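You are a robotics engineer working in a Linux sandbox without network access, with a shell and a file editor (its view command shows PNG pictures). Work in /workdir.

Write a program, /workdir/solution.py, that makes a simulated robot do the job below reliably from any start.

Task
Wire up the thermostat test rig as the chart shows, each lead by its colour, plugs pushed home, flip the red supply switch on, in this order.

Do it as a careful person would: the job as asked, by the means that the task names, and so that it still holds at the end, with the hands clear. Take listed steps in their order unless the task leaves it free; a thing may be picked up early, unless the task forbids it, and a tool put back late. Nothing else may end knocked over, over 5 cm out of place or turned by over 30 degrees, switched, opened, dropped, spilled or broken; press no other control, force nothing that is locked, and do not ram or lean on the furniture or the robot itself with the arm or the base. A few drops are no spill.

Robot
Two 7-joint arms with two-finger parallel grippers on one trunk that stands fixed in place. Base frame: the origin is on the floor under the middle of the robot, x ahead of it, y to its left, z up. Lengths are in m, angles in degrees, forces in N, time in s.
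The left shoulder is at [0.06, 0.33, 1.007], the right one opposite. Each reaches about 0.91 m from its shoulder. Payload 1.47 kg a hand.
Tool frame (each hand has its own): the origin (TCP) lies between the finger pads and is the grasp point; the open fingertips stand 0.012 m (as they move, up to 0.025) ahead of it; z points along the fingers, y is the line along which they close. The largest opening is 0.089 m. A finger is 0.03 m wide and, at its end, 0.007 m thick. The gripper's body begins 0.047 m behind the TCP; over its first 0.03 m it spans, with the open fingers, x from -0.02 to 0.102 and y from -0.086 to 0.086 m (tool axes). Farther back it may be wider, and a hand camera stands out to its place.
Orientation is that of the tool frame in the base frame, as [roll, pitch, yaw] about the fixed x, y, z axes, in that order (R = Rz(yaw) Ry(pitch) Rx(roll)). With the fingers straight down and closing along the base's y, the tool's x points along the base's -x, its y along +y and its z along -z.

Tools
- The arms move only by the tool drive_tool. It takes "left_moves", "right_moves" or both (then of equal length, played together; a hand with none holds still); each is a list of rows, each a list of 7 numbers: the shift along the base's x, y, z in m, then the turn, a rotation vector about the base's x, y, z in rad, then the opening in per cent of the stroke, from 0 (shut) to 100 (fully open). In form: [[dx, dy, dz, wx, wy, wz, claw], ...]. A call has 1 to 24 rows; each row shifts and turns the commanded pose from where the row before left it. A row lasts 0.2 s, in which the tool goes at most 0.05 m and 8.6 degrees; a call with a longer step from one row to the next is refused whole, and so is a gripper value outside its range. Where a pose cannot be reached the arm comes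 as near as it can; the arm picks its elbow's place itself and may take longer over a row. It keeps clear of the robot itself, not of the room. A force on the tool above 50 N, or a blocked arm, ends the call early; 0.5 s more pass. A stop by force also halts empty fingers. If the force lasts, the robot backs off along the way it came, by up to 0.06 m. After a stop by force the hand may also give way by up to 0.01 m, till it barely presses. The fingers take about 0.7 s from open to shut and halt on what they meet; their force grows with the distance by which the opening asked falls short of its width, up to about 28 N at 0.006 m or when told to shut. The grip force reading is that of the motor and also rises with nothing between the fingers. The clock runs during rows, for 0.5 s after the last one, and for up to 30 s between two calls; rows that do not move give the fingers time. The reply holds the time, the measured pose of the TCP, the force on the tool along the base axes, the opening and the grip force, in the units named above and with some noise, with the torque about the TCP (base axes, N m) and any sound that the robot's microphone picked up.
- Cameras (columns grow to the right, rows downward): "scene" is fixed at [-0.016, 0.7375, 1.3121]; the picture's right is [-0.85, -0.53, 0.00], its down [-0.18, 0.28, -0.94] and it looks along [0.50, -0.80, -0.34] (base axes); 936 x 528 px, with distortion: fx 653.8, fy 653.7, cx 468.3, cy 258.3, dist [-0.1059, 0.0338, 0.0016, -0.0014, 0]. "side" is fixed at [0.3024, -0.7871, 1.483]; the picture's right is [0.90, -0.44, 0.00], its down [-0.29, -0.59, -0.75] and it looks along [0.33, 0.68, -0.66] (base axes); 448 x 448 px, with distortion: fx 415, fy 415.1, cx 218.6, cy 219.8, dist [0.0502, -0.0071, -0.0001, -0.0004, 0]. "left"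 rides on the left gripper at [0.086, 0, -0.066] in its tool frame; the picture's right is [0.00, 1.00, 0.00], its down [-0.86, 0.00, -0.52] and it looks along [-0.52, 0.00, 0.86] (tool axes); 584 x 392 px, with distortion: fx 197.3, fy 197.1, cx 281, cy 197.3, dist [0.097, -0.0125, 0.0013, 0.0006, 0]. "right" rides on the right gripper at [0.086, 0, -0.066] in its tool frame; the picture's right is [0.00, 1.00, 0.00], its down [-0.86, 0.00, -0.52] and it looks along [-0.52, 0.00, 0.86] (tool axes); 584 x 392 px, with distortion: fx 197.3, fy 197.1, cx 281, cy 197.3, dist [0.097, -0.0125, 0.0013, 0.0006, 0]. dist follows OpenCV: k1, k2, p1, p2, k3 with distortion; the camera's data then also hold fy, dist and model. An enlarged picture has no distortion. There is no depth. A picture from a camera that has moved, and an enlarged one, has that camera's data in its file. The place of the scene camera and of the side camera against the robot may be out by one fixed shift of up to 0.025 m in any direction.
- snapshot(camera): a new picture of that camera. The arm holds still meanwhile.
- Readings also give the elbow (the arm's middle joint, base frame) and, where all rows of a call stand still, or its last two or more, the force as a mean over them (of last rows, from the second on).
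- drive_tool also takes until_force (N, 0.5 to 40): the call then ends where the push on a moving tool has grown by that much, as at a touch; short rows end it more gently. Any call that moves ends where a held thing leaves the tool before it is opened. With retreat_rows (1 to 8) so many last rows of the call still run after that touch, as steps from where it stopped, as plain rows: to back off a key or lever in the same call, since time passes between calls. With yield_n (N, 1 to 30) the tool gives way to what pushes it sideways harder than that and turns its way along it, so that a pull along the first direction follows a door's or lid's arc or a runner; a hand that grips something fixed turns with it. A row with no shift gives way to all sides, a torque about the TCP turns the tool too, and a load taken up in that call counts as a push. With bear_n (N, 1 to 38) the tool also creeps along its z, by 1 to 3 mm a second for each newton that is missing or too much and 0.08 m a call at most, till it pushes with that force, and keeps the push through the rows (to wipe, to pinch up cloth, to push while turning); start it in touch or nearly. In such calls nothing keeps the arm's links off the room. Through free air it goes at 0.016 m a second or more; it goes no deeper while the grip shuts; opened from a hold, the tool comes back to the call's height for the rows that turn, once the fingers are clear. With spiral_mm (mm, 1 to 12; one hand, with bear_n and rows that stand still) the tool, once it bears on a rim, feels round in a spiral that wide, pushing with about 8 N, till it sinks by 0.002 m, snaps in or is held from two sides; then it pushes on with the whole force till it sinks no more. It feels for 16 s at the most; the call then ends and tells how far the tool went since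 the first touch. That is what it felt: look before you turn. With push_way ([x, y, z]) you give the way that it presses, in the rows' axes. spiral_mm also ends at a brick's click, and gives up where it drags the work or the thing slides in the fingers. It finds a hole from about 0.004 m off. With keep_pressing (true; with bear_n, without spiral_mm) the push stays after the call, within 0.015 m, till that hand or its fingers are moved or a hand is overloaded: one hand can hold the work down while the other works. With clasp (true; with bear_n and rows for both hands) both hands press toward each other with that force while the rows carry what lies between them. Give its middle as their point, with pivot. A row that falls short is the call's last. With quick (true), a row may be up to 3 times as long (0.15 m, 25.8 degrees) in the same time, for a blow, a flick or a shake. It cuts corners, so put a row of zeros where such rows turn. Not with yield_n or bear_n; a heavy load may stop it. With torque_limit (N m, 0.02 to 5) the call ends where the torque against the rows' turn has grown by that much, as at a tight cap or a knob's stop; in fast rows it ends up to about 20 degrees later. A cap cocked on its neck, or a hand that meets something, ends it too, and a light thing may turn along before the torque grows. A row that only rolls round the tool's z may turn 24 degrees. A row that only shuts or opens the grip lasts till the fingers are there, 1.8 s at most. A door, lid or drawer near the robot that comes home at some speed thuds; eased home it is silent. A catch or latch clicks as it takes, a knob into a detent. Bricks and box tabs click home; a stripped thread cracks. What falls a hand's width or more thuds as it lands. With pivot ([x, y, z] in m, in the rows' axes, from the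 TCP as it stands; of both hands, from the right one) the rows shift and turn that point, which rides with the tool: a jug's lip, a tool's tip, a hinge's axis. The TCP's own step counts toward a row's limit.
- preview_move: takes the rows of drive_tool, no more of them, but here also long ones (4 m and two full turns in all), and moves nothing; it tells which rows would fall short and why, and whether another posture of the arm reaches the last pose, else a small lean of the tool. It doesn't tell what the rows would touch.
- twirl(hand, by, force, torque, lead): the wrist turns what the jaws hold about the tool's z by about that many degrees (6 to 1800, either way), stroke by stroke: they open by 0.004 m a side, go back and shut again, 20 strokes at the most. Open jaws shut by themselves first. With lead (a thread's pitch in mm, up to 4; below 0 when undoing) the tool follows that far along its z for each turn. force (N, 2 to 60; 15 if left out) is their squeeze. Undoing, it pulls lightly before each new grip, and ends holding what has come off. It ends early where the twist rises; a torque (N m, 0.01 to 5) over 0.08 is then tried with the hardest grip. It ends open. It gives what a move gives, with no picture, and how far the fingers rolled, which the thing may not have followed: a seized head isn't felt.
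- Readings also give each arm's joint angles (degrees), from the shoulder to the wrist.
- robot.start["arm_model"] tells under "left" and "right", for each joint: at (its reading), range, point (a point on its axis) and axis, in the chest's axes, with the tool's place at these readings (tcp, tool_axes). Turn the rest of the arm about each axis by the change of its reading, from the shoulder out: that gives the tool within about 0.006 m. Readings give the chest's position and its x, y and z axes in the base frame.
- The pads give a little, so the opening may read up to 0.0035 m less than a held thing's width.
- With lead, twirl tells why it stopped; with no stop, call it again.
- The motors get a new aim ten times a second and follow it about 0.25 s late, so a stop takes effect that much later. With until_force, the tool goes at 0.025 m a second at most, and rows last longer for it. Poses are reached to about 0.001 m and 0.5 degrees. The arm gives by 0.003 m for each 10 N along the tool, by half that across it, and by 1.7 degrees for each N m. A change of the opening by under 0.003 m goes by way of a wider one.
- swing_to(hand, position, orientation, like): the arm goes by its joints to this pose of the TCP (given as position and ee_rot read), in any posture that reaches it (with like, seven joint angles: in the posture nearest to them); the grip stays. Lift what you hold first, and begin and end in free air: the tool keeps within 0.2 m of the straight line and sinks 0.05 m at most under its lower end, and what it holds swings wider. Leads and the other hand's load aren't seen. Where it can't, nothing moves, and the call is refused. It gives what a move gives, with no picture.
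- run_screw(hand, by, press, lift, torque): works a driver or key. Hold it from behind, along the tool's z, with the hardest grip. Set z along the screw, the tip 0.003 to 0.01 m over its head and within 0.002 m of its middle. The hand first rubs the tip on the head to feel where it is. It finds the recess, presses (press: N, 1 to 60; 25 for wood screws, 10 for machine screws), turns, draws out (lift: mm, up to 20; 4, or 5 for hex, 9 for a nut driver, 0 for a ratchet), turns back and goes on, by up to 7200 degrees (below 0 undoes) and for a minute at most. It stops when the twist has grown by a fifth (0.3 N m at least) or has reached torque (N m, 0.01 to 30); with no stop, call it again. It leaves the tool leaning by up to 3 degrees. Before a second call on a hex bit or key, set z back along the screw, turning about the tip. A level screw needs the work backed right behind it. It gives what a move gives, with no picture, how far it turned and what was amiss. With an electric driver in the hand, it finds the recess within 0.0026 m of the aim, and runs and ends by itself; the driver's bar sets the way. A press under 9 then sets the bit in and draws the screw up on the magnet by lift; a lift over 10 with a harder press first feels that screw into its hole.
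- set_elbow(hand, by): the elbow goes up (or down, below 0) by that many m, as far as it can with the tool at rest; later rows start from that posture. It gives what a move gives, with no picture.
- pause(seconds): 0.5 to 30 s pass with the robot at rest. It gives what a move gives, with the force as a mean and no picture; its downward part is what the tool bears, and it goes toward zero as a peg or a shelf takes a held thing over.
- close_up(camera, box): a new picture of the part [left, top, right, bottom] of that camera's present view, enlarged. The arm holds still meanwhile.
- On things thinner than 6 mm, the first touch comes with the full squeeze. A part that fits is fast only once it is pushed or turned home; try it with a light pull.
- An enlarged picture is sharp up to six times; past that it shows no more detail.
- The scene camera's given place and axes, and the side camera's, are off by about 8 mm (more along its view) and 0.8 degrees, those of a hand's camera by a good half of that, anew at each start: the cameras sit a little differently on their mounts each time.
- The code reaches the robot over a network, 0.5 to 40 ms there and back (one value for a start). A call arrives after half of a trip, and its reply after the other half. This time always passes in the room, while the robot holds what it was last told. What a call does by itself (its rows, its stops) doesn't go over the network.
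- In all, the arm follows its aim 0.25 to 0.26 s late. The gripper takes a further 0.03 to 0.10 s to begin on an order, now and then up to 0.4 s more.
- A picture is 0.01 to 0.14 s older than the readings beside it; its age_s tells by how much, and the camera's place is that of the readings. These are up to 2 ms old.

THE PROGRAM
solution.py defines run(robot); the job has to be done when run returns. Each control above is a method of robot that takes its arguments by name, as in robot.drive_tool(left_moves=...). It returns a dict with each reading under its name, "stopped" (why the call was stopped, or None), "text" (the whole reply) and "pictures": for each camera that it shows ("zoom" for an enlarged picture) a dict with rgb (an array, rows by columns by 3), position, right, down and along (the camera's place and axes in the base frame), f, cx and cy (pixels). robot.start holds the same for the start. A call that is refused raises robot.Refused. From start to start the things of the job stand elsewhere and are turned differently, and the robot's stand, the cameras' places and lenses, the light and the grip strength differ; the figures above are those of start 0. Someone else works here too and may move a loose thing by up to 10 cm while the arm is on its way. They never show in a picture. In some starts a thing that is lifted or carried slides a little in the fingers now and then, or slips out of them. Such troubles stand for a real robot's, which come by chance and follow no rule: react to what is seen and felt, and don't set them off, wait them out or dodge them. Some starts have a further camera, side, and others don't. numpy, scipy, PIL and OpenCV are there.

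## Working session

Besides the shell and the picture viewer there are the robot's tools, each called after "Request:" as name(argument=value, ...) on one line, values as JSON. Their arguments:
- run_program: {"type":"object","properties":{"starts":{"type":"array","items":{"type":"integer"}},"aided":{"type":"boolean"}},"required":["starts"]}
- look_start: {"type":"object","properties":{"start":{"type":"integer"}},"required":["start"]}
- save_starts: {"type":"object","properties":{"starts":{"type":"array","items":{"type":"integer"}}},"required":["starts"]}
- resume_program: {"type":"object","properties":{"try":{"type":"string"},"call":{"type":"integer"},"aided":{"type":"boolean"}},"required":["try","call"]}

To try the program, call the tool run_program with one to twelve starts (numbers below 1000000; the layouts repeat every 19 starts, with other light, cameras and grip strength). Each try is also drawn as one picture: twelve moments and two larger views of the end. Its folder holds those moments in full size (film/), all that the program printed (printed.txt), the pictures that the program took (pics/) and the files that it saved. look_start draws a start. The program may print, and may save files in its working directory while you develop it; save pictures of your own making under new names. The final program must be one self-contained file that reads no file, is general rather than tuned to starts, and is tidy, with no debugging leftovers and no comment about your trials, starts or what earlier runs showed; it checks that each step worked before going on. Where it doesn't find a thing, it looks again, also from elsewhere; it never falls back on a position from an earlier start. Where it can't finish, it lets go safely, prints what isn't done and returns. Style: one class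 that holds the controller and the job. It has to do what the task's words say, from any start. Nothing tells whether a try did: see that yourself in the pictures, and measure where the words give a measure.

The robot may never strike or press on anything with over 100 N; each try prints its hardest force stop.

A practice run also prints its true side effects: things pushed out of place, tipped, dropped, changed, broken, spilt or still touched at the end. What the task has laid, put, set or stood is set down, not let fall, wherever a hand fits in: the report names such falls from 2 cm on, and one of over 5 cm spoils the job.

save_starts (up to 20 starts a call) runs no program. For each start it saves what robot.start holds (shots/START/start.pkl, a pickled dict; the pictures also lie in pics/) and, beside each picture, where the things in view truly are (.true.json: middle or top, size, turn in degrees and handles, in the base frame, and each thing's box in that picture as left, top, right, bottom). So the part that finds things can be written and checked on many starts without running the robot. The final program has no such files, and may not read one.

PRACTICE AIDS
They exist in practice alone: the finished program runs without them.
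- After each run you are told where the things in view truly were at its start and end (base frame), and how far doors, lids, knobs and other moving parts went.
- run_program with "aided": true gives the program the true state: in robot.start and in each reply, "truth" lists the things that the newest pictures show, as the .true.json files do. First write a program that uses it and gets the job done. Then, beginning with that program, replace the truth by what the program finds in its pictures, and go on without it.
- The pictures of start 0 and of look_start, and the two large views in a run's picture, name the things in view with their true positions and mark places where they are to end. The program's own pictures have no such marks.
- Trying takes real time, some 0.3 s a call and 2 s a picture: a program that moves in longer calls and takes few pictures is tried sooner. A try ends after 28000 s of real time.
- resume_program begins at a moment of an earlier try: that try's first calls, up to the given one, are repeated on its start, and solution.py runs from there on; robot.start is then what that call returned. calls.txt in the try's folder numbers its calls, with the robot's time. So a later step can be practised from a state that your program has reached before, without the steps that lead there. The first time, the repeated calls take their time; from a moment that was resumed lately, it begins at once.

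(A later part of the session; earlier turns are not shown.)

```bash
cd /workdir; sed -n 1,520p core.py
```

```text
"""Wire the thermostat test rig as its chart shows, then switch the supply on.

All places are in the rig's frame: the origin is the mouth of the thermostat's HEAT socket, x points
into the rig, y to the left along the row of sockets and z up. A tool pose is (x, y, z, yaw, pitch,
lean): yaw is the heading of the hand (not wrapped, so it also tells how the wrist is wound), pitch
tips the fingers toward that heading and lean tips them to its left. Lengths are in m, angles in
degrees.
"""
from itertools import product
from types import SimpleNamespace as Record

import cv2
import numpy as np
from scipy.ndimage import gaussian_filter1d
from scipy.optimize import least_squares, minimize
from scipy.spatial import cKDTree
from scipy.spatial.transform import Rotation

# The rig.
SOCKET_Y = {"12 V SUPPLY": 0.223, "PROBE": 0.132, "thermostat POWER": 0.066, "thermostat PROBE": 0.033,
            "thermostat HEAT": 0.0, "thermostat COOL": -0.033, "thermostat ALARM": -0.066,
            "HEATER": -0.137, "FAN": -0.220, "ALARM": -0.297}
CHART_ROWS = [("12 V SUPPLY", "thermostat POWER"), ("PROBE", "thermostat PROBE"), ("thermostat HEAT", "HEATER"),
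              ("thermostat COOL", "FAN"), ("thermostat ALARM", "ALARM")]
CHART_PITCH = 0.034
# In this order few plugs get covered while they wait, and no loose end lies on a lead that has to be drawn out.
ORDER = ["thermostat ALARM", "thermostat COOL", "thermostat HEAT", "HEATER", "FAN", "ALARM",
         "12 V SUPPLY", "thermostat POWER", "PROBE", "thermostat PROBE"]
TABLE_Z = -0.046
ROCKER_ON = np.array([0.041, 0.223, 0.044])
LAMP = np.array([0.041, 0.251, 0.0325])
SOLIDS = np.array([  # x, y and z ranges: board, supply, probe and cap, thermostat, heater, fan, alarm and beacon
    [-0.007, 0.125, -0.335, 0.287, -0.046, -0.034], [0, 0.105, 0.176, 0.270, -0.034, 0.032],
    [0, 0.055, 0.105, 0.159, -0.034, 0.027], [0.004, 0.050, 0.109, 0.155, 0.027, 0.056],
    [0, 0.100, -0.085, 0.085, -0.034, 0.031], [0, 0.085, -0.171, -0.103, -0.034, 0.047],
    [0, 0.075, -0.255, -0.185, -0.034, 0.030], [0, 0.055, -0.324, -0.269, -0.034, 0.027],
    [0.010, 0.044, -0.313, -0.280, 0.027, 0.070]])
PATCHES = [  # x, y and z ranges with their colour, by which the rig is told from its surroundings
    ((0.010, 0.060), (0.250, 0.262), (0.032, 0.032), (215, 213, 213)),
    ((0.022, 0.038), (0.220, 0.226), (0.042, 0.042), (215, 55, 45)),
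    ((0, 0), (0.190, 0.256), (-0.022, -0.008), (150, 148, 148)),
    ((0.018, 0.036), (0.123, 0.141), (0.052, 0.052), (215, 205, 165)),
    ((0, 0), (0.115, 0.149), (-0.022, -0.008), (165, 148, 108)),
    ((0.028, 0.088), (0.052, 0.075), (0.030, 0.030), (68, 68, 72)),
    ((0.028, 0.088), (-0.075, -0.052), (0.030, 0.030), (68, 68, 72)),
    ((0.062, 0.068), (-0.009, 0.009), (0.034, 0.034), (60, 140, 225)),
    ((0, 0), (-0.072, 0.072), (-0.022, -0.008), (40, 42, 44)),
    ((0, 0), (-0.160, -0.114), (-0.022, -0.008), (85, 85, 88)),
    ((0, 0), (-0.244, -0.196), (-0.022, -0.008), (40, 80, 88)),
    ((0, 0), (-0.314, -0.280), (-0.022, -0.008), (175, 170, 168)),
    ((0.020, 0.028), (-0.301, -0.293), (0.045, 0.058), (205, 125, 30)),
    ((-0.006, -0.006), (-0.320, 0.270), (-0.038, -0.036), (170, 130, 80)),
    ((-0.024, -0.018), (-0.320, 0.270), (-0.046, -0.046), (150, 153, 155))]

# The leads: each colour's hue, its spread and its saturation, and the shape of plugs and cables.
INKS = {"red": (1.0, 12.0, 0.95), "orange": (29.0, 15.0, 0.80), "green": (122.0, 25.0, 0.50), "blue": (221.0, 25.0, 0.75)}
COLOURS = [*INKS, "white"]
PIN = {**dict.fromkeys(INKS, 0.009), "white": 0.014}
BODY = np.array([0.015, 0.0061, 0.0061])  # half sizes
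ROUNDING = 0.0019
CABLE = 0.0046
LEAD = 0.444  # from the centre of one plug to that of the other
SEATED = 0.0025  # a plug that seems to stand out by more than this is not home,
CREEP = 0.0011  # nor is one that has come out by more than this since it was pushed in
LYING_Z = TABLE_Z + BODY[2]
DROOP = 0.185  # length over which a cable comes down from its socket to the table, as seen on the map

# The hands.
HANDS = {"left": 1, "right": -1}
DOWN = np.diag([-1.0, 1.0, -1.0])
LENS = np.array([0.0868, 0.0, -0.066])
STROKE = 0.0889
TIP = 0.025
FINGER = 0.015  # half width
CARRY_Z = 0.007
CABLE_GAP = 0.015
TUG = 5.0  # a lead that takes more force than this to move is caught

# The map of the table, 1 mm to the pixel, the places from which it is made, the table's corners and those of
# the part where things are laid.
MAP_X = np.arange(-0.330, -0.004, 0.001)
MAP_Y = np.arange(-0.420, 0.380, 0.001)
VANTAGES = [((-0.31, -0.02, 0.33), 6.0), ((-0.23, 0.05, 0.35), -3.0), ((-0.33, -0.09, 0.30), 7.0),
            ((-0.27, -0.02, 0.27), 0.0)]  # the camera's place and the hand's pitch
TABLE = np.array([[-0.275, -0.39], [0.5, 0.305]])
WORK_AREA = np.array([[-0.22, -0.31], [-0.075, 0.265]])


def turn(yaw, pitch=0.0, lean=0.0):
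    """Axes of a thing with that heading, nose raised by pitch and rolled by lean."""
    return Rotation.from_euler("ZXY", [yaw, lean, -pitch], degrees=True).as_matrix()


def tool_axes(pose):
    return turn(*pose[3:]) @ DOWN


def shifted(pose, x=0.0, y=0.0, z=0.0):
    return pose + [x, y, z, 0, 0, 0]


def raised(pose, by):
    """The pose taken up in the plane in which its fingers lean."""
    return shifted(pose, *turn(pose[3], 0.0, pose[5])[:, 2] * by)


def wrap(angle):
    return (angle + 180.0) % 360.0 - 180.0


def length(vectors):
    return np.linalg.norm(vectors, axis=-1)


def unit(vectors):
    return vectors / np.maximum(length(vectors), 1e-9)[..., None]


def bearing(vectors):
    return np.degrees(np.arctan2(vectors[..., 1], vectors[..., 0]))


def grid(xs, ys, zs):
    return np.stack(np.meshgrid(xs, ys, zs, indexing="ij"), axis=-1).squeeze()


def project(view, points):
    """Pixels at which a view shows the points."""
    local = (points - view.eye) @ view.axes
    depth = np.maximum(local[..., 2], 1e-3)
    x, y = local[..., 0] / depth, local[..., 1] / depth
    k1, k2, p1, p2, k3 = view.dist
    r2 = np.minimum(x * x + y * y, 5.0)
    gain = 1 + r2 * (k1 + r2 * (k2 + r2 * k3))
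    u = x * gain + 2 * p1 * x * y + p2 * (r2 + 2 * x * x)
    v = y * gain + p1 * (r2 + 2 * y * y) + 2 * p2 * x * y
    return np.stack([u, v], axis=-1) * view.focal + view.middle


def sample(view, image, points):
    """Values of an image of that view at a two-dimensional array of points; NaN outside it."""
    pixels = project(view, points).astype(np.float32)
    return cv2.remap(image, pixels, None, cv2.INTER_LINEAR, borderValue=(np.nan,) * 4)


def at_height(eye, points, z):
    """The points at height z that an eye sees in line with the given ones."""
    rays = points - eye
    return eye + rays * ((z - eye[2]) / rays[..., 2])[..., None]


def map_points(mask):
    return np.column_stack([MAP_X[rows], MAP_Y[columns], np.full(len(rows), LYING_Z)])


def map_values(image, points):
    cells = ((points[None, :, 1::-1] - [MAP_Y[0], MAP_X[0]]) / 0.001).astype(np.float32)
    return cv2.remap(image, cells, None, cv2.INTER_LINEAR)[0]


def outside(points, area):
    """How far the points lie outside an area, seen from above."""
    return length(points[..., :2] - np.clip(points[..., :2], *area))


def crowding(points, places, radius):
    """How many of the points lie within radius of each place, seen from above."""
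    return cKDTree(points[:, :2]).query_ball_point(places[..., :2], radius, return_length=True)


def likeness(rgb, colour, sheen=0.0):
    """How much each pixel looks like a lead of that colour: 0 to 1, or for white its neutral brightness.

    sheen is the share of its saturation that a colour may have lost to the light from above.
    """
    red, green, blue = np.moveaxis(rgb, -1, 0)
    a, b = red - (green + blue) / 2, (green - blue) * 0.866
    hue, saturation = np.degrees(np.arctan2(b, a)), np.hypot(a, b) / (rgb.mean(axis=-1) * 1.5 + 12)
    if colour == "white":
        return (rgb.mean(axis=-1) * np.clip(1.3 - saturation / 0.25, 0, 1)).astype(np.float32)
    own_hue, spread, own_saturation = INKS[colour]
    near = np.clip(1.5 - np.abs(wrap(hue - own_hue)) / spread, 0, 1)
    return (near * np.clip((saturation / (own_saturation * (1 - sheen)) - 0.2) / 0.6, 0, 1)).astype(np.float32)


def background(image, size=45):
    """The local median of an image with values from 0 to 255."""
    return cv2.medianBlur(np.clip(image, 0, 255).astype(np.uint8), size).astype(np.float32)


class RigWirer:
    """Drives both arms through the job."""

    def __init__(self, robot):
        self.robot = robot
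        self.state = dict(robot.start)
        self.rig = np.zeros(4)  # x, y, z and yaw in the base frame
        self.mount = {hand: np.zeros(6) for hand in HANDS}  # shift and turn of each camera on its hand
        self.tint = {hand: np.ones(3, np.float32) for hand in HANDS}
        self.yaw = {hand: 0.0 for hand in HANDS}
        self.gap = {hand: STROKE for hand in HANDS}
        self.swaying = False  # whether the arms have had no rest since the last move
        self.colour = {}  # socket -> colour of the lead that belongs there
        self.filled = set()  # sockets with a plug in them
        self.home = set()  # those of them whose plug is known to be fully in
        self.seat = {}  # socket -> the hand that pushed its plug home, and where that hand then saw the plug
        self.tries = dict.fromkeys(SOCKET_Y, 0)
        self.balked = {}  # socket -> where its plug lay when a grip on it failed
        self.barred = []  # places where a grip on a cable failed
        self.caught = set()  # colours of the leads that were caught when last moved
        self.switched_on = False

    # ---------------------------------------------------------------- moving

    def note(self, text):
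        print(f"[{self.state['time']:6.1f} s] {text}")

    def call(self, control, **arguments):
        reply = getattr(self.robot, control)(**arguments)
        self.state.update(reply)
        self.swaying = control in ("drive_tool", "swing_to")
        return reply

    def heard(self, sound):
        return any("heard" in line and sound in line for line in self.state["text"].splitlines())

    def pose(self, hand):
        back = turn(self.rig[3]).T
        place = back @ (np.array(self.state[f"{hand}_position"]) - self.rig[:3])
        axes = back @ Rotation.from_euler("xyz", self.state[f"{hand}_ee_rot"], degrees=True).as_matrix()
        yaw, lean, dip = Rotation.from_matrix(axes @ DOWN).as_euler("ZXY", degrees=True)
        return np.array([*place, self.yaw[hand] + wrap(yaw - self.yaw[hand]), -dip, lean])

    def width(self, hand):
        return self.state[f"{hand}_grip_width"]

    def is_at(self, hand, goal, within=0.005, angle=3.0):
        error = self.pose(hand) - goal
        return length(error[:3]) < within and np.abs(error[3:]).max() < angle

    def steps(self, start, waypoints, step, swing):
        """Poses from start through the waypoints, at most step and swing apart."""
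        poses = [start]
        for goal in waypoints:
            change = np.asarray(goal, float) - poses[-1]
            angle = np.hypot(change[3], change[4]) + abs(change[5])
            count = int(max(1, np.ceil(length(change[:3]) / step), np.ceil(angle / swing)))
            poses += list(poses[-1] + np.outer(np.arange(1, count + 1) / count, change))
        return poses

    def rows(self, hand, poses):
        base = turn(self.rig[3])
        claw = float(np.clip(100 * self.gap[hand] / STROKE, 0, 100))
        rows = [[*(base @ (b[:3] - a[:3])).tolist(),
                 *(base @ Rotation.from_matrix(tool_axes(b) @ tool_axes(a).T).as_rotvec()).tolist(), claw]
                for a, b in zip(poses, poses[1:])]
        return {f"{hand}_moves": rows}

    def move(self, hand, *waypoints, step=0.045, swing=8.0, rest=0, **options):
        """Takes a hand through the waypoints. Returns why it stopped early, if it did."""
        poses = self.steps(self.pose(hand), waypoints, step, swing)
        poses += poses[-1:] * rest
        for first in range(0, len(poses) - 1, 24):
            part = poses[first:first + 25]
            reply = self.call("drive_tool", **self.rows(hand, part), **options)
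            self.yaw[hand] = (part[0][3] + part[-1][3]) / 2
            self.yaw[hand] = self.pose(hand)[3]
            if reply["stopped"]:
                return reply["stopped"]
        return None

    def settle(self, hand, goal):
        """Corrects what is left of the arm's error at a goal."""
        for _ in range(3):
            if self.is_at(hand, goal, 0.0007, 0.7):
                break
            self.move(hand, goal)

    def set_gap(self, hand, gap):
        self.gap[hand] = gap
        self.move(hand, self.pose(hand), rest=2)

    def reaches(self, hand, waypoints):
        """Whether the hand can go through the waypoints; the other hand is parked for that."""
        self.make_room(hand)
        poses = self.steps(self.pose(hand), waypoints, 0.5, 60.0)
        try:
            return "fall short" not in self.robot.preview_move(**self.rows(hand, poses))["text"]
        except self.robot.Refused:
            return False

    def travel(self, hand, goal):
        """Takes an empty hand up, then to a pose in free air, with the arm in an easy posture."""
        if self.is_at(hand, goal):
            return
        pose = self.pose(hand)
        if pose[2] < 0.04:
            self.move(hand, raised(pose, 0.04 - pose[2]))
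        self.gap[hand] = STROKE
        if pose[2] < 0.14 or pose[0] > -0.10 or self.width(hand) < 0.08:
            self.move(hand, [min(pose[0], -0.12), pose[1], max(pose[2], 0.15), *pose[3:5], 0.0])
        side, rig = HANDS[hand], self.rig
        place = rig[:3] + turn(rig[3]) @ goal[:3]
        inward = float(bearing(np.array([place[0] - 0.06, 0.33 - side * place[1]])))
        roll = float(np.clip(inward - 180 + side * (goal[3] + rig[3]), -170, 170))
        angles = Rotation.from_matrix(turn(rig[3]) @ tool_axes(goal)).as_euler("xyz", degrees=True)
        try:
            self.call("swing_to", hand=hand, position=place.tolist(), orientation=angles.tolist(),
                      like=[inward, -10, 0, 120, 0, 70, roll])
            self.yaw[hand] = goal[3]
        except self.robot.Refused:
            self.move(hand, goal)

    def park(self, hand):
        self.travel(hand, np.array([-0.22, 0.465 * HANDS[hand] - 0.015, 0.20, 70.0 * HANDS[hand], 0.0, 0.0]))

    def make_room(self, hand):
        self.park("right" if hand == "left" else "left")

    def hand_points(self, gap):
        """Points on the outside of a hand, in its tool frame."""
        half = gap / 2
        points = [(x, half + 0.007, z) for x in (-FINGER, FINGER) for z in (TIP, 0.01, -0.005)]
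        for t, x in product(np.linspace(0, 1, 14), (-0.009, 0.009)):
            points.append((x, half + 0.0145 + 0.0375 * t, 0.018 - 0.065 * t))
            points.append((x, half + 0.052 - half * t, -0.047 - 0.030 * t))
        points += [(x * wide, y, z) for x in (-1, 0, 1) for y in (0, 0.025, 0.052)
                   for wide, z in ((0.021, -0.047), (0.030, -0.080), (0.038, -0.115))]
        points += [(x, y, z) for x in (0.070, 0.086, 0.103) for y in (0, 0.015) for z in (-0.049, -0.083)]
        points += [(-0.063, y, -0.080) for y in (0, 0.019)]
        points = np.array(points)
        return np.vstack([points, points * [1, -1, 1]])

    def clearance(self, pose, gap):
        """Distance of the hand from the rig and from the plugs that are in."""
        plugs = [[-0.055, 0, SOCKET_Y[s] - 0.006, SOCKET_Y[s] + 0.006, -0.006, 0.006] for s in self.filled]
        solids = np.vstack([SOLIDS, *plugs])
        points = (pose[:3] + self.hand_points(gap) @ tool_axes(pose).T)[:, None]
        return length(np.maximum(np.maximum(solids[:, ::2] - points, points - solids[:, 1::2]), 0)).min()

    # ---------------------------------------------------------------- looking

    def place_view(self, view):
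        """Sets a view's eye and axes in the rig's frame."""
        back, mount = turn(self.rig[3]).T, self.mount[view.hand]
        view.eye = back @ (view.nominal_eye + view.nominal_axes @ mount[:3] - self.rig[:3])
        view.axes = back @ view.nominal_axes @ Rotation.from_rotvec(mount[3:]).as_matrix()
        return view

    def make_view(self, hand, picture):
        tool = Rotation.from_euler("xyz", self.state[f"{hand}_ee_rot"], degrees=True).as_matrix()
        dist = picture.get("dist")
        view = Record(hand=hand, rgb=picture["rgb"].astype(np.float32) / self.tint[hand],
                      nominal_eye=self.state[f"{hand}_position"] + tool @ LENS,
                      nominal_axes=np.column_stack([picture[key] for key in ("right", "down", "along")]),
                      focal=np.array([picture["f"], picture.get("fy", picture["f"])]),
                      middle=np.array([picture["cx"], picture["cy"]]), dist=np.zeros(5) if dist is None else dist)
        return self.place_view(view)

    def look(self, hand, at=None, span=None):
        """A picture by a hand's camera, once the arm is at rest: all of it, or span pixels wide about a point."""
        if self.swaying:
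            self.call("pause", seconds=0.7)
        if at is None:
            return self.make_view(hand, self.call("snapshot", camera=hand)["pictures"][hand])
        first = self.robot.start["pictures"][hand]
        lens, pose = self.make_view(hand, first), self.pose(hand)
        first_tool = Rotation.from_euler("xyz", self.robot.start[f"{hand}_ee_rot"], degrees=True).as_matrix()
        lens.nominal_axes = turn(self.rig[3]) @ tool_axes(pose) @ first_tool.T @ lens.nominal_axes
        middle = project(self.place_view(lens), np.asarray(at, float))
        size = np.array(first["rgb"].shape[1::-1], float)
        half = size * span / size[0] / 2
        middle = np.clip(middle, half, size - half)
        box = [int(round(edge)) for edge in (*(middle - half), *(middle + half))]
        return self.make_view(hand, self.call("close_up", camera=hand, box=box)["pictures"]["zoom"])

    def balance(self, view):
        """Takes the camera's colour cast out of this view and later ones, by the grey of the table."""
        table = sample(view, view.rgb, grid(np.linspace(-0.24, -0.02, 45), np.linspace(-0.3, 0.26, 60), [TABLE_Z]))
        table = table[np.isfinite(table).all(axis=-1) & (table * self.tint[view.hand] < 250).all(axis=-1)] + 1
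        if len(table) > 50:
            cast = np.median(table / table.mean(axis=-1, keepdims=True), axis=0)
            view.rgb /= cast
            self.tint[view.hand] = self.tint[view.hand] * cast
        return view

    def eye_pose(self, eye, yaw=0.0, pitch=0.0, lean=0.0):
        """The tool pose that puts the hand's camera at a point."""
        return np.array([*(eye - turn(yaw, pitch, lean) @ DOWN @ LENS), yaw, pitch, lean])

    def aimed_pose(self, point, distance, yaw=0.0, pitch=0.0, lean=0.0):
        """The tool pose whose camera has a point in its middle, clear of the fingers."""
        along = turn(yaw, pitch, lean) @ DOWN @ [-0.517, 0.0, 0.856]
        return self.eye_pose(point - distance * along, yaw, pitch, lean)

    # ---------------------------------------------------------------- the rig and its chart

    def match_rig(self, views):
        """The rig's place (x, y, z, yaw) whose patches of colour best fit the views, and how well."""
        points = np.array([p for *ranges, _ in PATCHES for p in (
            np.array(ranges)[:, 0] + np.ptp(ranges, axis=1) * [[0, 0, 0], [1, 0.33, 1], [0, 0.67, 0.5], [1, 1, 0]])])

        def features(rgb):
            log = np.log(rgb + 15)
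            mean = log.mean(axis=-1, keepdims=True)
            values = mean + 2.5 * (log - mean)
            values = values - values.mean(axis=-2, keepdims=True)
            values = values.reshape(*values.shape[:-2], -1)
            return values / (length(values)[..., None] + 1.0)

        wanted = features(np.repeat([patch[3] for patch in PATCHES], 4, axis=0).astype(np.float32))
        images = [cv2.GaussianBlur(view.rgb, (0, 0), 1.2) for view in views]

        def fit(places, yaw):
            spots = (places[:, None] + points @ turn(yaw).T).astype(np.float32)
            return np.mean([features(np.nan_to_num(sample(view, image, spots), nan=120.0)) @ wanted
                            for view, image in zip(views, images)], axis=0)

        found = []
        for z, yaw in product((0.755, 0.785, 0.815), range(-20, 21, 4)):
            places = grid(np.arange(0.48, 0.84, 0.01), np.arange(-0.36, 0.24, 0.012), [z]).reshape(-1, 3)
            scores = fit(places, yaw)
            found.append((scores.max(), [*places[scores.argmax()], yaw]))
        polished = [minimize(lambda p: -fit(p[None, :3], p[3])[0], guess, method="Nelder-Mead", options={
            "initial_simplex": np.vstack([guess, guess + np.diag([0.008, 0.008, 0.008, 2])]), "xatol": 3e-4})
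            for _, guess in sorted(found, reverse=True)[:4]]
        best = min(polished, key=lambda result: result.fun)
        return best.x, -best.fun

    def find_rig(self):
        """Finds the rig roughly. Till then, places are in the base frame."""
        matches = []
        for x, y in ((0.42, -0.04), (0.46, -0.16), (0.38, 0.06)):
            for hand in sorted(HANDS, key=lambda hand: HANDS[hand] * (self.pose(hand)[1] - y)):
                self.move(hand, [x, y + 0.15 * HANDS[hand], 1.06, 0, 14, 0])
            matches.append(self.match_rig([self.look(hand) for hand in HANDS]))
            if matches[-1][1] > 0.6:
                break
        place, score = max(matches, key=lambda match: match[1])
        if score < 0.45:
            raise RuntimeError("the rig was not found")
        self.rig = place

    def find_rings(self, view, sockets, within):
        """Where the view shows the mouths of these sockets, as points on the rig's face."""
        step = 0.00025 if within < 0.01 else 0.0004
        span = np.arange(-within, within + step, step)
        bright = np.log(view.rgb.mean(axis=-1) + 15)
        spokes = np.array([[0, np.cos(a), np.sin(a)] for a in np.radians(np.arange(0, 360, 15))])
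        scores = {}
        for socket in sockets:
            radius = 0.0022 if "PROBE" in socket else 0.0032
            spots = grid([0], SOCKET_Y[socket] + span, span)
            contrast = [sample(view, bright, spots + spoke * (radius + 0.0002))
                        - sample(view, bright, spots + spoke * (radius - 0.0009)) for spoke in spokes]
            surround = [sample(view, bright, spots + spoke * (radius + out)) for spoke in spokes for out in (0.0017, 0.003)]
            if np.isfinite(surround).all():
                lettering = np.maximum(np.std(surround, axis=0) - 0.05, 0) * (within > 0.004)
                scores[socket] = (np.sort(contrast, axis=0)[:16].mean(axis=0) - 2 * lettering, spots, radius)
        if not scores:
            return {}
        slack = np.ones((17, 17), np.uint8)
        together = sum(cv2.dilate(np.minimum(score, 0.4), slack) for score, _, _ in scores.values())
        plateau = cv2.dilate((together > together.max() - 0.02).astype(np.uint8), slack)
        rings = {}
        for socket, (score, spots, radius) in scores.items():
            peak = np.unravel_index(np.argmax(score * plateau), score.shape)
            if score[peak] < 0.15:
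                continue
            centre, radii = spots[peak], radius + np.linspace(-0.001, 0.0007, 35)
            for _ in range(3):
                profiles = np.exp(sample(view, bright, centre + spokes[:, None] * radii[:, None]))
                rise = np.maximum(np.nan_to_num(np.gradient(profiles, axis=1)), 0) ** 2 + 1e-9
                edges = (rise * radii).sum(axis=1) / rise.sum(axis=1)
                centre = centre + 2 * (edges - edges.mean()) @ spokes / len(spokes)
            rings[socket] = centre
        return rings

    def socket_views(self, hand):
        """Views of the row of sockets by a hand's camera, from one side after another."""
        side = HANDS[hand]
        target = np.array([0.0, np.clip(-self.rig[1], 0.075, 0.17) if hand == "left" else -0.04, 0.0])
        self.make_room(hand)
        self.travel(hand, np.array([-0.14, target[1], 0.16, 10.0 * side, 10.0, 0.0]))
        stances = [(0.22, 5, 15, 0), (0.19, 45, 22, 0), (0.19, 0, 28, 0), (0.20, 5, 2, 0), (0.20, 25, 12, 20),
                   (0.20, -15, 18, -15), (0.24, 20, 20, 0), (0.24, 0, 10, 0), (0.21, 25, 30, 0), (0.21, -10, 30, 10)]
        for distance, yaw, pitch, lean in stances:
            poses = (self.aimed_pose(target, distance, side * yaw, pitch + more, side * lean) for more in (0, 8, 16))
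            pose = next((pose for pose in poses if self.clearance(pose, STROKE) > 0.025 and pose[2] > 0.06
                         and self.reaches(hand, [pose])), None)
            if pose is not None:
                self.move(hand, pose)
                yield self.balance(self.look(hand, target, 300))

    def calibrate(self):
        """Fits the cameras' mounts and the rig's place to the sockets as both hands see them."""
        rough, values, sightings = self.rig, np.zeros(16), []
        prior = np.array(([0.006] * 3 + [0.008] * 3) * 2 + [0.02] * 3 + [3.0])

        def errors(values):
            self.mount, self.rig = dict(zip(HANDS, values[:12].reshape(2, 6))), rough + values[12:]
            misses = [(project(self.place_view(view), sockets) - pixels).ravel() / view.focal[0] / 0.0006
                      for view, sockets, pixels in sightings]
            return np.concatenate(misses + [values / prior])

        for hand in HANDS:
            count = 0
            for view in self.socket_views(hand):
                rings = self.find_rings(view, SOCKET_Y, 0.007 if count > 1 else 0.016)
                if len(rings) >= 3:
                    count += 1
                    sightings.append((view, np.array([[0, SOCKET_Y[socket], 0] for socket in rings]),
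                                      project(view, np.array(list(rings.values())))))
                    values = least_squares(errors, values, loss="soft_l1", x_scale=prior).x
                    misfit = np.median(np.abs(errors(values)))
                if count == 6:
                    break
            if count < 3 or misfit > 3:
                raise RuntimeError(f"the {hand} camera did not find the sockets")
```

```bash
cd /workdir; sed -n 520,1000p core.py
```

```text
                raise RuntimeError(f"the {hand} camera did not find the sockets")

    def chart_colours(self, view):
        """The colours of the chart's rows from the top down, or None if the view does not show them clearly."""
        heights, ys = np.arange(0.24, -0.03, -0.001), np.arange(0.22, -0.24, -0.002)
        slope = turn(0.0, 60.0)
        rgb = np.nan_to_num(sample(view, view.rgb, [0.188, 0, 0] + grid(heights, ys, [0]) @ slope.T))
        bars = {ink: cv2.blur(likeness(rgb, ink), (55, 5)) for ink in INKS}
        column = np.argmax(sum(bar.max(axis=0) for bar in bars.values()))
        tops = {ink: bar[:, column].argmax() for ink, bar in bars.items()}
        rows = {ink: (top - min(tops.values())) * 0.001 / CHART_PITCH for ink, top in tops.items()}
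        taken = {round(row): ink for ink, row in rows.items() if abs(row - round(row)) < 0.3
                 and bars[ink][tops[ink], column] > 0.25}
        if len(taken) < len(INKS) or max(taken) >= len(CHART_ROWS):
            return None
        colours = [taken.get(row, "white") for row in range(len(CHART_ROWS))]
        if colours[-1] == "white":  # white is first or last: the dark panel beside the rows tells which
            below = max(tops.values()) + round(CHART_PITCH / 0.001)
            panel = rgb[below - 8:below + 9, max(column - 65, 0):max(column - 45, 1)]
            if not panel.size or np.median(panel) > 0.55 * np.percentile(rgb, 85):
                colours = colours[-1:] + colours[:-1]
        return colours

    def read_chart(self):
        for hand, eye, pitch in (("right", (-0.10, -0.03, 0.24), 38), ("right", (-0.14, -0.12, 0.20), 42),
                                 ("left", (-0.12, 0.06, 0.28), 34), ("left", (-0.16, 0.10, 0.20), 42)):
            self.make_room(hand)
            self.travel(hand, self.eye_pose(eye, 0.0, pitch))
            colours = self.chart_colours(self.look(hand, [0.245, -0.02, 0.10], 300))
            if colours:
                self.colour = {socket: colour for row, colour in zip(CHART_ROWS, colours) for socket in row}
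                for row, colour in zip(CHART_ROWS, colours):
                    self.note(f"chart: {colour} joins {' and '.join(row)}")
                return
        raise RuntimeError("the chart could not be read")

    def partner(self, socket):
        """The socket for the other end of the same lead."""
        return next(other for row in CHART_ROWS if socket in row for other in row if other != socket)

    def side(self, socket):
        """1 for the left socket of a lead, -1 for the right one."""
        return 1 if SOCKET_Y[socket] > SOCKET_Y[self.partner(socket)] else -1

    # ---------------------------------------------------------------- fitting a plug's model

    def outline(self, plug, eye):
        """Points on a plug's silhouette and the ways outward from them, in the plug's own frame."""
        eye = plug.axes.T @ (eye - plug.centre)
        inner, points, ways = BODY - ROUNDING, [], []
        tail = np.outer(np.linspace(-0.034, -0.015, 12), [1, 0, 0]) - eye
        for along, first, second in product(range(3), (-1, 1), (-1, 1)):
            i, j = (along + 1) % 3, (along + 2) % 3
            if (first * eye[i] > inner[i]) == (second * eye[j] > inner[j]):
                continue
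            edge = np.zeros((14, 3))
            edge[:, along] = np.linspace(-1, 1, len(edge)) * (inner[along] + 0.0004)
            edge[:, i], edge[:, j] = first * inner[i], second * inner[j]
            way = unit(np.cross(edge[0] - eye, np.eye(3)[along]))
            way *= np.sign(way[i] * first + way[j] * second)
            edge += ROUNDING * way
            free = length(np.cross(unit(edge - eye)[:, None], tail)).min(axis=1) > 0.0038
            points += list(edge[free])
            ways += [way] * int(free.sum())
        return np.array(points), np.array(ways)

    def fit_plug(self, guess, views, spread, ranges=(0.003, 0.002, 0.0012, 0.001)):
        """Moves a plug's model till its outline lies on its edges in the views.

        spread tells how far the guess may be out along and about its own axes. The result's support is
        the share of the outline that is borne out, in the view where that is least; its end_support is
        that share on the plug's two ends.
        """
        plug = Record(**vars(guess))
        spread = np.r_[spread[:3], np.radians(spread[3:])]
        white = guess.colour == "white"
        images = [likeness(view.rgb, guess.colour) for view in views]
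        if white:
            top = guess.centre + grid(np.linspace(-0.014, 0.014, 9), [-0.003, 0, 0.003], [0.004]) @ guess.axes.T
            images = [image * 2 / np.nanmax(sample(view, image, top), initial=40) for view, image in zip(views, images)]
        for reach in ranges:
            offsets = np.arange(-reach, reach + 1e-6, 0.0001)
            slopes, misses, seen, origin = [], [], [], []
            for number, (view, image) in enumerate(zip(views, images)):
                points, ways = self.outline(plug, view.eye)
                lines = plug.centre + (points[:, None] + ways[:, None] * offsets[:, None]) @ plug.axes.T
                blur = max(0.00025, 0.6 * length(plug.centre - view.eye) / view.focal[0]) / 0.0001
                fall = -gaussian_filter1d(np.nan_to_num(sample(view, image, lines)), blur, order=1, mode="nearest")
                if white:
                    fall = np.maximum(fall, -0.6 * fall)
                best = np.argmax(fall * (1 - 0.4 * (offsets / reach) ** 2), axis=1)
                slopes.append(np.hstack([ways, np.cross(points, ways)]))
                misses.append(offsets[best])
                seen.append(fall[np.arange(len(best)), best] * blur > (0.025 if white else 0.04))
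                origin.append(np.full(len(best), number))
            slopes, misses, seen, origin = map(np.concatenate, (slopes, misses, seen, origin))
            strayed = np.r_[plug.axes.T @ (plug.centre - guess.centre),
                            Rotation.from_matrix(guess.axes.T @ plug.axes).as_rotvec()]
            weights = seen / 0.001 ** 2
            for _ in range(8):
                normal = slopes.T @ (slopes * weights[:, None]) + np.diag(spread ** -2.0)
                change = np.linalg.solve(normal, slopes.T @ (weights * misses) - strayed / spread ** 2)
                left = misses - slopes @ change
                weights = seen / 0.0005 ** 2 / (1 + (left / (reach / 4)) ** 2)
            plug.centre = plug.centre + plug.axes @ change[:3]
            plug.axes = plug.axes @ Rotation.from_rotvec(change[3:]).as_matrix()
        borne = seen & (np.abs(left) < 0.0006)
        ends = np.abs(slopes[:, 0]) > 0.3
        plug.support = min(borne[origin == number].mean() for number in range(len(views)))
        plug.end_support = borne[ends].sum() / max(ends.sum(), 1)
        plug.heading = bearing(plug.axes[:, 0])
        plug.rise = np.degrees(np.arcsin(plug.axes[2, 0]))
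        return plug

    def search_plug(self, guess, views, spread, along, across=0):
        """The best of the fits that begin up to so many steps of 4 mm along the plug's axis and across it."""
        shifts = 0.004 * np.array(list(product(range(-along, along + 1), range(-across, across + 1))))
        fits = [self.fit_plug(Record(colour=guess.colour, centre=guess.centre + guess.axes[:, :2] @ shift,
                                     axes=guess.axes), views, spread) for shift in shifts]
        return max(fits, key=lambda plug: plug.support + plug.end_support - 15 * length(plug.centre - guess.centre))

    def is_reversed(self, plug, view):
        """Whether the view shows more of a plug's colour where its pin should be than where its boot should."""
        spots = plug.centre + grid([-0.02, 0.0, 0.02], [-0.0015, 0.0, 0.0015], [0.002]) @ plug.axes.T
        boot, body, pin = sample(view, likeness(view.rgb, plug.colour), spots).mean(axis=1)
        return pin - boot > 0.15 * body

    # ---------------------------------------------------------------- surveying the table

    def map_leads(self, views):
        """For each colour, a map of where a left and a right view from one place show it over the table."""
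        left, right = (sample(view, view.rgb, grid(MAP_X, MAP_Y, [LYING_Z])) for view in views)
        rgb = np.where((MAP_Y > views[0].eye[1])[:, None], left, right)
        rgb = np.where(np.isfinite(rgb), rgb, np.fmax(left, right))
        rgb = np.where(np.isfinite(rgb), rgb, np.nanmedian(rgb))
        maps, sheen = {}, np.interp(np.median(rgb[70:300, 100:700]), [150, 240], [0.25, 0.48])
        for ink in INKS:
            own = likeness(rgb, ink, sheen)
            board = cv2.morphologyEx(own, cv2.MORPH_OPEN, np.ones((1, 101), np.uint8)) * (MAP_X > -0.022)[:, None]
            bench = cv2.morphologyEx(own, cv2.MORPH_OPEN, np.ones((71, 1), np.uint8)) * (MAP_Y < -0.34)
            ground = np.max([background(255 * own) / 255, board, bench], axis=0)
            maps[ink] = np.clip((own - 1.3 * ground) / np.maximum(1 - ground, 0.3), 0, 1)
        neutral, table = likeness(rgb, "white"), background(rgb.mean(axis=-1))
        inked = cv2.dilate(np.max(list(maps.values()), axis=0), np.ones((7, 7), np.uint8)) > 0.4
        grey = np.where(inked, np.maximum(neutral, table), neutral)
        ridge = cv2.morphologyEx(grey, cv2.MORPH_TOPHAT, cv2.getStructuringElement(cv2.MORPH_ELLIPSE, (21, 21)))
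        rise = np.clip(255 - table, 0, 0.25 * table)
        brighter = (neutral - np.maximum(table, 0.85 * np.median(table)) - 0.25 * rise + 4) / (0.5 * rise + 3)
        maps["white"] = np.clip(np.minimum(brighter, ridge / (0.5 * rise + 12) - 0.2), 0, 1).astype(np.float32)
        return maps

    def spot_plugs(self, maps, colour):
        """Places and headings on the maps that look like a plug of that colour, the likeliest first."""
        own = maps[colour]
        hopeful = np.maximum(own, 0.55 * np.max([maps[other] for other in COLOURS if other != colour], axis=0))
        crowd = cv2.blur(own, (9, 9))
        cells = np.argwhere(cv2.dilate(crowd, np.ones((9, 9), np.uint8))[::2, ::2] > 0.6) * 2
        if not len(cells):
            return []
        cells = cells[np.argsort(-crowd[tuple(cells.T)])[:4000]]

        def mean(image, axes, us, vs):
            spots = (cells[:, None] + (grid(us, vs, [0]).reshape(-1, 3) @ axes.T)[:, :2])[..., ::-1].astype(np.float32)
            return cv2.remap(image, spots, None, cv2.INTER_LINEAR).mean(axis=1)

        headings, scores = np.arange(-180, 180, 7.5), []
        for axes in map(turn, headings):
            scores.append(mean(hopeful, axes, np.linspace(-13, 13, 9), [-4.5, -2, 2, 4.5])
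                          - 0.7 * mean(own, axes, np.linspace(-15, 15, 7), [-12, -10, 10, 12])
                          - 0.5 * mean(own, axes, [20, 23, 27, 32], [-4, 0, 4])
                          - 0.3 * mean(own, axes, [-21, -24], [-7, 7])
                          + 0.4 * mean(hopeful, axes, [-19, -22, -25, -29], [-1, 1]))
        scores, found = np.array(scores), []
        while len(found) < 4 and scores.max() > 0.75:
            way, cell = np.unravel_index(scores.argmax(), scores.shape)
            found.append(Record(colour=colour, centre=np.array([MAP_X[cells[cell, 0]], MAP_Y[cells[cell, 1]], LYING_Z]),
                                axes=turn(headings[way]), score=scores.max(), beyond=0.0))
            scores[:, length(cells - cells[cell]) < 22] = 0
        return found

    def trace_cable(self, maps, colour, start, goals):
        """Follows a lead over the maps for its whole length, keeping the likeliest courses at each step.

        The start and each of the goals at which it may end have a centre, a heading out of the lead and the
        length of lead beyond them. Returns points 2 mm apart, and the goal that was reached or None.
        """
        step, bends = 0.006, np.radians([0, -6, 6, -14, 14, -25, 25, -40, 40, -60, 60])
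        hidden = np.max([maps[other] for other in COLOURS if other != colour], axis=0)
        evidence = cv2.GaussianBlur(np.maximum(maps[colour], 0.55 * hidden), (0, 0), 0.8)
        angles = np.radians(start.heading + 180) + np.linspace(-0.5, 0.5, 5).repeat(5)
        paths = (start.centre[:2] + np.tile(np.linspace(-0.004, 0.004, 5), 5)[:, None]
                 * turn(start.heading)[:2, 1])[:, None]
        costs, endings = np.zeros(len(paths)), []
        for run in start.beyond + np.arange(step, LEAD + 0.04, step):
            parents = np.arange(len(paths)).repeat(len(bends))
            angles = (angles[:, None] + bends).ravel()
            strides = step * np.column_stack([np.cos(angles), np.sin(angles)])
            tips = paths[parents, -1] + strides
            misfit = 1 - (map_values(evidence, tips) + map_values(evidence, tips - strides / 2)) / 2
            misfit = np.where(outside(tips, TABLE) > 0, np.minimum(misfit, 0.5), misfit)
            costs = (costs[:, None] + 1.2 * bends ** 2).ravel() + misfit
            order = np.argsort(costs)
            cells = np.column_stack([tips / 0.003, angles % (2 * np.pi) / 0.25]).round() @ [1e6, 1e2, 1]
            kept = order[np.sort(np.unique(cells[order], return_index=True)[1])[:500]]
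            paths, angles = np.concatenate([paths[parents[kept]], tips[kept, None]], axis=1), angles[kept]
            costs = costs[kept] + 0.7 * (length(paths[:, :-4] - paths[:, -1:]) < 0.004).any(axis=1)
            if abs(run - LEAD) <= step / 2:
                endings.append((costs.min() + 9, paths[costs.argmin()], None))
            for goal in goals:
                total = (costs + ((run + goal.beyond - LEAD) / 0.035) ** 2
                         + (length(paths[:, -1] - goal.centre[:2]) / 0.005) ** 2
                         + (wrap(np.degrees(angles) - goal.heading) / 35) ** 2)
                endings.append((total.min(), paths[total.argmin()], goal))
        _, path, goal = min(endings, key=lambda ending: ending[0])
        marks = np.arange(0, len(path) - 1, 0.002 / step)
        line = np.column_stack([np.interp(marks, np.arange(len(path)), values) for values in path.T])
        line = gaussian_filter1d(line, 2.0, axis=0, mode="nearest")
        return np.column_stack([line, np.full(len(line), LYING_Z)]), goal

    def find_lead(self, colour, views, maps):
        """A lead as the maps show it: the line of its cable, the loose plugs at its ends and points all over its top.

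        The line begins at a socket if the lead is plugged in. track is that line as it lies on the map,
        and shown tells how well the lead's own colour is seen along it.
        """
        eye, own = views[0].eye, maps[colour]
        sockets = [socket for socket in ORDER if socket in self.filled and self.colour[socket] == colour]
        boots = [Record(centre=at_height(eye, np.array([-0.045, SOCKET_Y[socket], 0.0]), LYING_Z), heading=0.0,
                        beyond=0.03) for socket in sockets]
        fits = [self.fit_plug(guess, [views[int(guess.centre[1] < eye[1])]], [0.004, 0.004, 0.0007, 3, 2, 10])
< truncated lines 231-232 >
...      plugs = [plug for plug in fits if plug.support > 0.3 and outside(plug.centre, TABLE) < 0.003
                 and all(length(plug.centre - boot.centre) > 0.025 for boot in boots)]
        plugs.sort(key=lambda plug: -plug.score - plug.support)
        lead = Record(colour=colour, sockets=sockets, plugs=[None, None], line=None, points=map_points(own > 0.5))
        if not boots + plugs:
            lead.points = at_height(eye, lead.points, TABLE_Z + CABLE)
            return lead
        start, *goals = boots + plugs
        line, goal = self.trace_cable(maps, colour, start, goals)
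        goal = goal or next((plug for plug in plugs if plug is not start and plug.support > 0.7), None)
        lead.plugs = [None if sockets else start, goal if len(sockets) < 2 else None]
        along = np.arange(len(line)) * 0.002
        from_socket = np.min([np.full(len(line), DROOP), *[along, along[::-1]][:len(sockets)]], axis=0)
        lift = (-TABLE_Z - CABLE / 2) * (1 + np.cos(np.pi * from_socket / DROOP)) / 2
        apart, nearest = cKDTree(line).query(lead.points)
        on_line = apart < 0.018
        heights = TABLE_Z + CABLE + lift[nearest] * on_line
        lead.points = at_height(eye, lead.points, heights)[on_line | (colour != "white")]
        for plug in filter(None, lead.plugs):
            lead.points[self.over(plug, lead.points, 0.001), 2] = LYING_Z + BODY[2]
        lead.line = at_height(eye, line, TABLE_Z + CABLE / 2 + lift)
        lead.track, lead.shown = line, map_values(own, line)
        return lead

    def passes_under(self, lead, other):
        """For each point of a lead's line, whether the other lead crosses on top of it there."""
        apart, nearest = cKDTree(other.track).query(lead.track)
        return (apart < 0.0035) & (lead.shown < np.minimum(0.85, other.shown[nearest]))

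    def over(self, plug, points, margin):
        """Which of the points lie on a plug's footprint."""
        return (np.abs((points - plug.centre) @ turn(plug.heading))[:, :2] < BODY[:2] + margin).all(axis=1)

    def shows_plug(self, views, socket):
        """Whether a survey's views show the colour of its lead where the plug in a socket would be."""
        view, colour = views[int(SOCKET_Y[socket] < views[0].eye[1])], self.colour[socket]
        image = likeness(view.rgb, colour, 0.4)
        top = grid(np.linspace(-0.026, -0.008, 8), SOCKET_Y[socket] + np.array([-0.002, 0, 0.002]), [0.004])
        return np.median(np.nan_to_num(sample(view, image, top))) > (0.8 * np.median(image) if colour == "white" else 0.4)

    def survey(self, hand, attempt):
        """Looks down on the table, from another place at each attempt. Returns the leads by colour."""
        eye, pitch = VANTAGES[attempt % len(VANTAGES)]
        self.make_room(hand)
        self.travel(hand, self.eye_pose(eye, 5.0 * HANDS[hand], pitch))
        views = [self.balance(self.look(hand, [-0.185, -0.02 + 0.19 * side, LYING_Z], 325)) for side in (1, -1)]
        for socket in sorted(self.filled):
            if not self.shows_plug(views, socket):
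                self.inspect(socket)
        maps = self.map_leads(views)
        return {colour: self.find_lead(colour, views, maps) for colour in COLOURS}

    def astray(self, socket, points):
        """How far the points lie to the side of the stretch between a socket and the plugged end of its lead."""
        partner, side = self.partner(socket), self.side(socket)
        beyond = side * (points[:, 1] - SOCKET_Y[socket])
        return np.maximum(beyond, side * (SOCKET_Y[partner] - points[:, 1])) if partner in self.filled else beyond

    def free_end(self, leads, socket):
        """The end of a lead that is meant for a socket.

        It has the plug (None if it is not seen), the cable's line from there on, and the points and lines of all
        else. snare tells how far along that line it is last held down by a plugged lead, out of its way to the
        socket; uppermost are the sockets of loose ends that lie across it there.
        """
        lead, side = leads[self.colour[socket]], self.side(socket)
        others = [other for other in leads.values() if other is not lead]
        end = Record(socket=socket, plug=None, line=lead.line, snare=0.0, uppermost=[], tied=bool(lead.sockets),
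                     clutter=np.vstack([other.points for other in others]),
                     strands=[other.line for other in others if other.line is not None])
        if lead.line is None:
            return end
        way = -1 if lead.sockets or side * (lead.line[-1, 1] - lead.line[0, 1]) > 0 else 1
        end.line, end.shown, end.plug = lead.line[::way], lead.shown[::way], lead.plugs[::way][0]
        astray = self.astray(socket, end.line) > 0.04
        for other in others:
            if other.sockets:
                held = astray & self.passes_under(lead, other)[::way]
                if lead.colour in self.caught:  # any crossing may be the one that holds it
                    held = cKDTree(other.track).query(lead.track[::way])[0] < 0.0035
                held = np.flatnonzero(held[:125])  # nearer its socket, the cable is off the table
                end.snare = max(end.snare, 0.002 * held.max(initial=0))
                if other.plugs[1] and (length(end.line[held] - other.plugs[1].centre) < 0.12).any():
                    end.uppermost.append(self.partner(other.sockets[0]))
        if end.plug:
            local = (lead.points - end.plug.centre) @ turn(end.plug.heading)
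            own_loop = (np.abs(local[:, 1]) > 0.0115) & (local[:, 0] > -0.028)
            around = np.vstack([end.clutter, lead.points[own_loop]])
            around = around[length(around - end.plug.centre) < 0.09]
            on_top = self.over(end.plug, around, -0.001)
            around[on_top, 2] = np.maximum(around[on_top, 2], LYING_Z + BODY[2] + CABLE)
            end.plug.around = around
        return end

    # ---------------------------------------------------------------- planning a grip

    def grasp_pose(self, plug, grip):
        """The tool pose at which the open fingers stand on either side of a plug."""
        pitch = np.radians(grip.pitch)
        frame = turn(plug.heading, 0.0, grip.lean)
        pose = np.array([*plug.centre, plug.heading, grip.pitch, grip.lean])
        pose[:3] += frame[:, 0] * (BODY[0] - grip.nose - TIP * np.sin(pitch) - FINGER * np.cos(pitch))
        tips = grid([-FINGER, FINGER], [-grip.gap / 2 - 0.007, grip.gap / 2 + 0.007], [TIP]).reshape(-1, 3)
        lowest = (pose[:3] + tips @ tool_axes(pose).T)[:, 2].min()
        floor = max(TABLE_Z + grip.lift, plug.centre[2] - 0.009)
        return raised(pose, (floor - lowest) / frame[2, 2])

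    def judge_grip(self, plug, grip):
        """Fills in a grip's pose, the share of the plug's side that it holds and what is in its way."""
        grip.pose = self.grasp_pose(plug, grip)
        axes = tool_axes(grip.pose)
        side = grid(np.linspace(-0.014, 0.014, 15), [0], np.linspace(-0.0055, 0.0055, 12)).reshape(-1, 3)
        side = (plug.centre + side @ turn(plug.heading, 0.0, grip.lean).T - grip.pose[:3]) @ axes
        grip.hold = np.mean((np.abs(side[:, 0]) < FINGER) & (side[:, 2] < TIP))
        x, y, z = ((plug.around - grip.pose[:3]) @ axes).T
        level = (np.abs(x) < FINGER + 0.001) & (z < TIP + 0.0003)
        pinched = level & (np.abs(y) < grip.gap / 2 + 0.002)
        trodden = level & ~pinched & (np.abs(y) < grip.gap / 2 + np.where(z < TIP - 0.006, 0.0155, 0.008))
        grip.hindrance = (3 * pinched.sum() + 0.4 * trodden.sum()) / 60.0
        grip.firm = abs(grip.lean) <= 9 and grip.hold > 0.24
        grip.cost = (grip.hindrance + 6 * max(0.0, 0.6 - grip.hold) + 0.03 * abs(grip.lean)
                     + 0.02 * abs(grip.pitch - 11) + 40 * (0.023 - grip.gap))
        return grip

    def grips(self, plug):
        """The ways to take a plug by its body that keep the hand off the rig, the best first."""
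        found = []
        for pitch, gap, lift in product((5, 11, 18, 26), (0.023, 0.018), (0.001, 0.0053)):
            for lean in sorted(range(-21, 22, 3), key=abs):
                grip = Record(pitch=pitch, gap=gap, lift=lift, lean=lean, nose=0.004)
                if self.clearance(self.grasp_pose(plug, grip), gap) > 0.003:
                    found.append(self.judge_grip(plug, grip))
                    break
        return sorted((grip for grip in found if grip.hold > 0.12), key=lambda grip: grip.cost)

    def in_hand(self, plug, pose):
        """A plug's centre and axes in the frame of the tool at that pose."""
        axes = tool_axes(pose)
        return Record(colour=plug.colour, centre=axes.T @ (plug.centre - pose[:3]), axes=axes.T @ plug.axes)

    def at_pose(self, held, pose):
        axes = tool_axes(pose)
        return Record(colour=held.colour, centre=pose[:3] + axes @ held.centre, axes=axes @ held.axes)

    def holding_pose(self, held, centre, yaw):
        """The tool pose that holds a plug level with its centre at a point."""
        pitch = np.degrees(np.arctan2(held.axes[2, 0], -held.axes[0, 0]))
        return np.array([*(centre - turn(yaw, pitch) @ DOWN @ held.centre), yaw, pitch, 0.0])

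    def before(self, socket):
        """Where the centre of a plug is held with its pin a little in front of its socket."""
        return np.array([-BODY[0] - PIN[self.colour[socket]] - 0.016, SOCKET_Y[socket], 0.0])

    def way_to_grasp(self, grasp):
        """Two waypoints that lead down to a grasp: one high up, which sees it from the side, and one just above."""
        axes = turn(grasp[3])
        aside = axes[:, 1] * np.sign(axes[:2, 1] @ ([-0.17, -0.02] - grasp[:2]) + 1e-9)
        high = self.eye_pose(grasp[:3] - 0.045 * axes[:, 0] + 0.10 * aside + [0, 0, 0.16], grasp[3], grasp[4])
        high[0] = min(high[0], -0.085)
        return [high, raised(grasp, 0.032)]

    def way_to_place(self, held, start, centre):
        """Waypoints that carry a plug from a pose to a point, low, but over the cables that leave the rig."""
        yaw, now = 360.0 * round(start[3] / 360.0), self.at_pose(held, start).centre
        low, high = sorted([now[1], centre[1]])
        crosses = any(low - 0.025 < SOCKET_Y[socket] < high + 0.025 for socket in self.filled)
        lane = min(-0.13 if crosses else -0.075, centre[0])
        lifted = raised(start, np.clip(CARRY_Z - now[2], 0.0, 0.018))
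        clear = np.array([min(lifted[0], lane), lifted[1] + np.clip(centre[1] - now[1], -0.015, 0.015),
                          start[2] + CARRY_Z - now[2], *start[3:5], 0.0])
        hover = centre[0] - (0.012 if centre[2] > LYING_Z + 0.01 else 0.0)
        stations = [[lane, centre[1], CARRY_Z], [hover, centre[1], CARRY_Z], centre]
        return [lifted, clear] + [self.holding_pose(held, np.array(station), yaw) for station in stations]

    def resting_places(self, end):
        """Free places to lay a plug down pointing at the rig: near its socket, halfway there and where it is."""
        places = grid(np.arange(-0.17, -0.05, 0.004), np.arange(*WORK_AREA[:, 1], 0.004), [LYING_Z]).reshape(-1, 3)
        crowd = crowding(end.clutter, places, 0.027) / 60.0
        ys = np.linspace(SOCKET_Y[end.socket], end.plug.centre[1], 3)
        return [places[np.argmin(crowd + 25 * length(places - [-0.08, y, LYING_Z]))] for y in ys]

    def plan(self, plug, grips, centre, onward):
        """A hand and one of the grips with which the plug gets to a point and that much farther; or None."""
        leftward = wrap(plug.heading) > 0 if abs(wrap(plug.heading)) > 20 else centre[1] > 0.1
        hands = ["left", "right"] if leftward else ["right", "left"]
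        options = [(grip.cost + 0.7 * rank + 1.0 * (winding != 0), hand, winding, grip)
                   for rank, hand in enumerate(hands) for winding in (0, 360 * HANDS[hand]) for grip in grips]
        tried = set()
        for _, hand, winding, grip in sorted(options, key=lambda option: option[0]):
            grasp = grip.pose.copy()
            grasp[3] = wrap(plug.heading) + winding
            if (hand, winding, grip.pitch) in tried or not -60 < HANDS[hand] * grasp[3] < 340:
                continue
            tried.add((hand, winding, grip.pitch))
            carry = self.way_to_place(self.in_hand(plug, grasp), grasp, centre)
            if self.reaches(hand, [*self.way_to_grasp(grasp), grasp, *carry, shifted(carry[-1], x=onward)]):
                return hand, Record(**{**vars(grip), "pose": grasp})
        return None

    # ---------------------------------------------------------------- taking and laying down

    def approach(self, hand, high):
        """Takes the hand to a pose over the table, turning it while it is well up."""
        pose = self.pose(hand)
        between = (pose + 3 * high) / 4
        between[2] = max(between[2], high[2] + 0.02)
        return not self.move(hand, between, high) and self.is_at(hand, high, 0.01, 5.0)

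    def close_on(self, hand, grasp):
        """Lowers the open fingers to a grasp and shuts them, unless something lies under them."""
        self.move(hand, raised(grasp, 0.016))
        self.settle(hand, raised(grasp, 0.016))
        self.move(hand, grasp, step=0.002, until_force=4)
        if self.pose(hand)[2] - grasp[2] > 0.005:
            self.note("something lies under the fingers")
            return False
        self.set_gap(hand, 0.0)
        return True

    def examine(self, hand, plug, grasp):
        """Goes to just above a grasp, looking at the plug from two sides. Returns the plug as seen, or None."""
        high, above = self.way_to_grasp(grasp)
        if not self.approach(hand, high):
            self.note("the hand did not get to the plug")
            return None
        views = [self.look(hand, plug.centre, 110)]
        if self.move(hand, shifted(raised(above, 0.03), x=-0.01), above):
            self.note("the hand was stopped on its way down")
            return None
        views.append(self.look(hand, plug.centre, 150))
        for along, across in ((1, 0), (3, 2)):
            seen = self.search_plug(plug, views, [0.004, 0.004, 0.0025, 6, 4, 8], along, across)
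            if min(seen.support, seen.end_support) > 0.8:
                break
        if seen.support < 0.4 or length(seen.centre - plug.centre) > 0.017 or self.is_reversed(seen, views[0]):
            self.note(f"the {plug.colour} plug does not lie as it seemed to")
            return None
        return seen

    def take(self, hand, plug, grip):
        """Goes to a plug and grips it. Returns how it sits in the hand, or None."""
        self.gap[hand] = grip.gap
        seen = self.examine(hand, plug, grip.pose)
        if seen is None:
            return None
        grasp = self.grasp_pose(seen, grip)
        grasp[3] = grip.pose[3] + wrap(grasp[3] - grip.pose[3])
        if self.clearance(grasp, grip.gap) < 0.0005 or not self.close_on(hand, grasp):
            return None
        if not 0.0095 < self.width(hand) < 0.0148:
```

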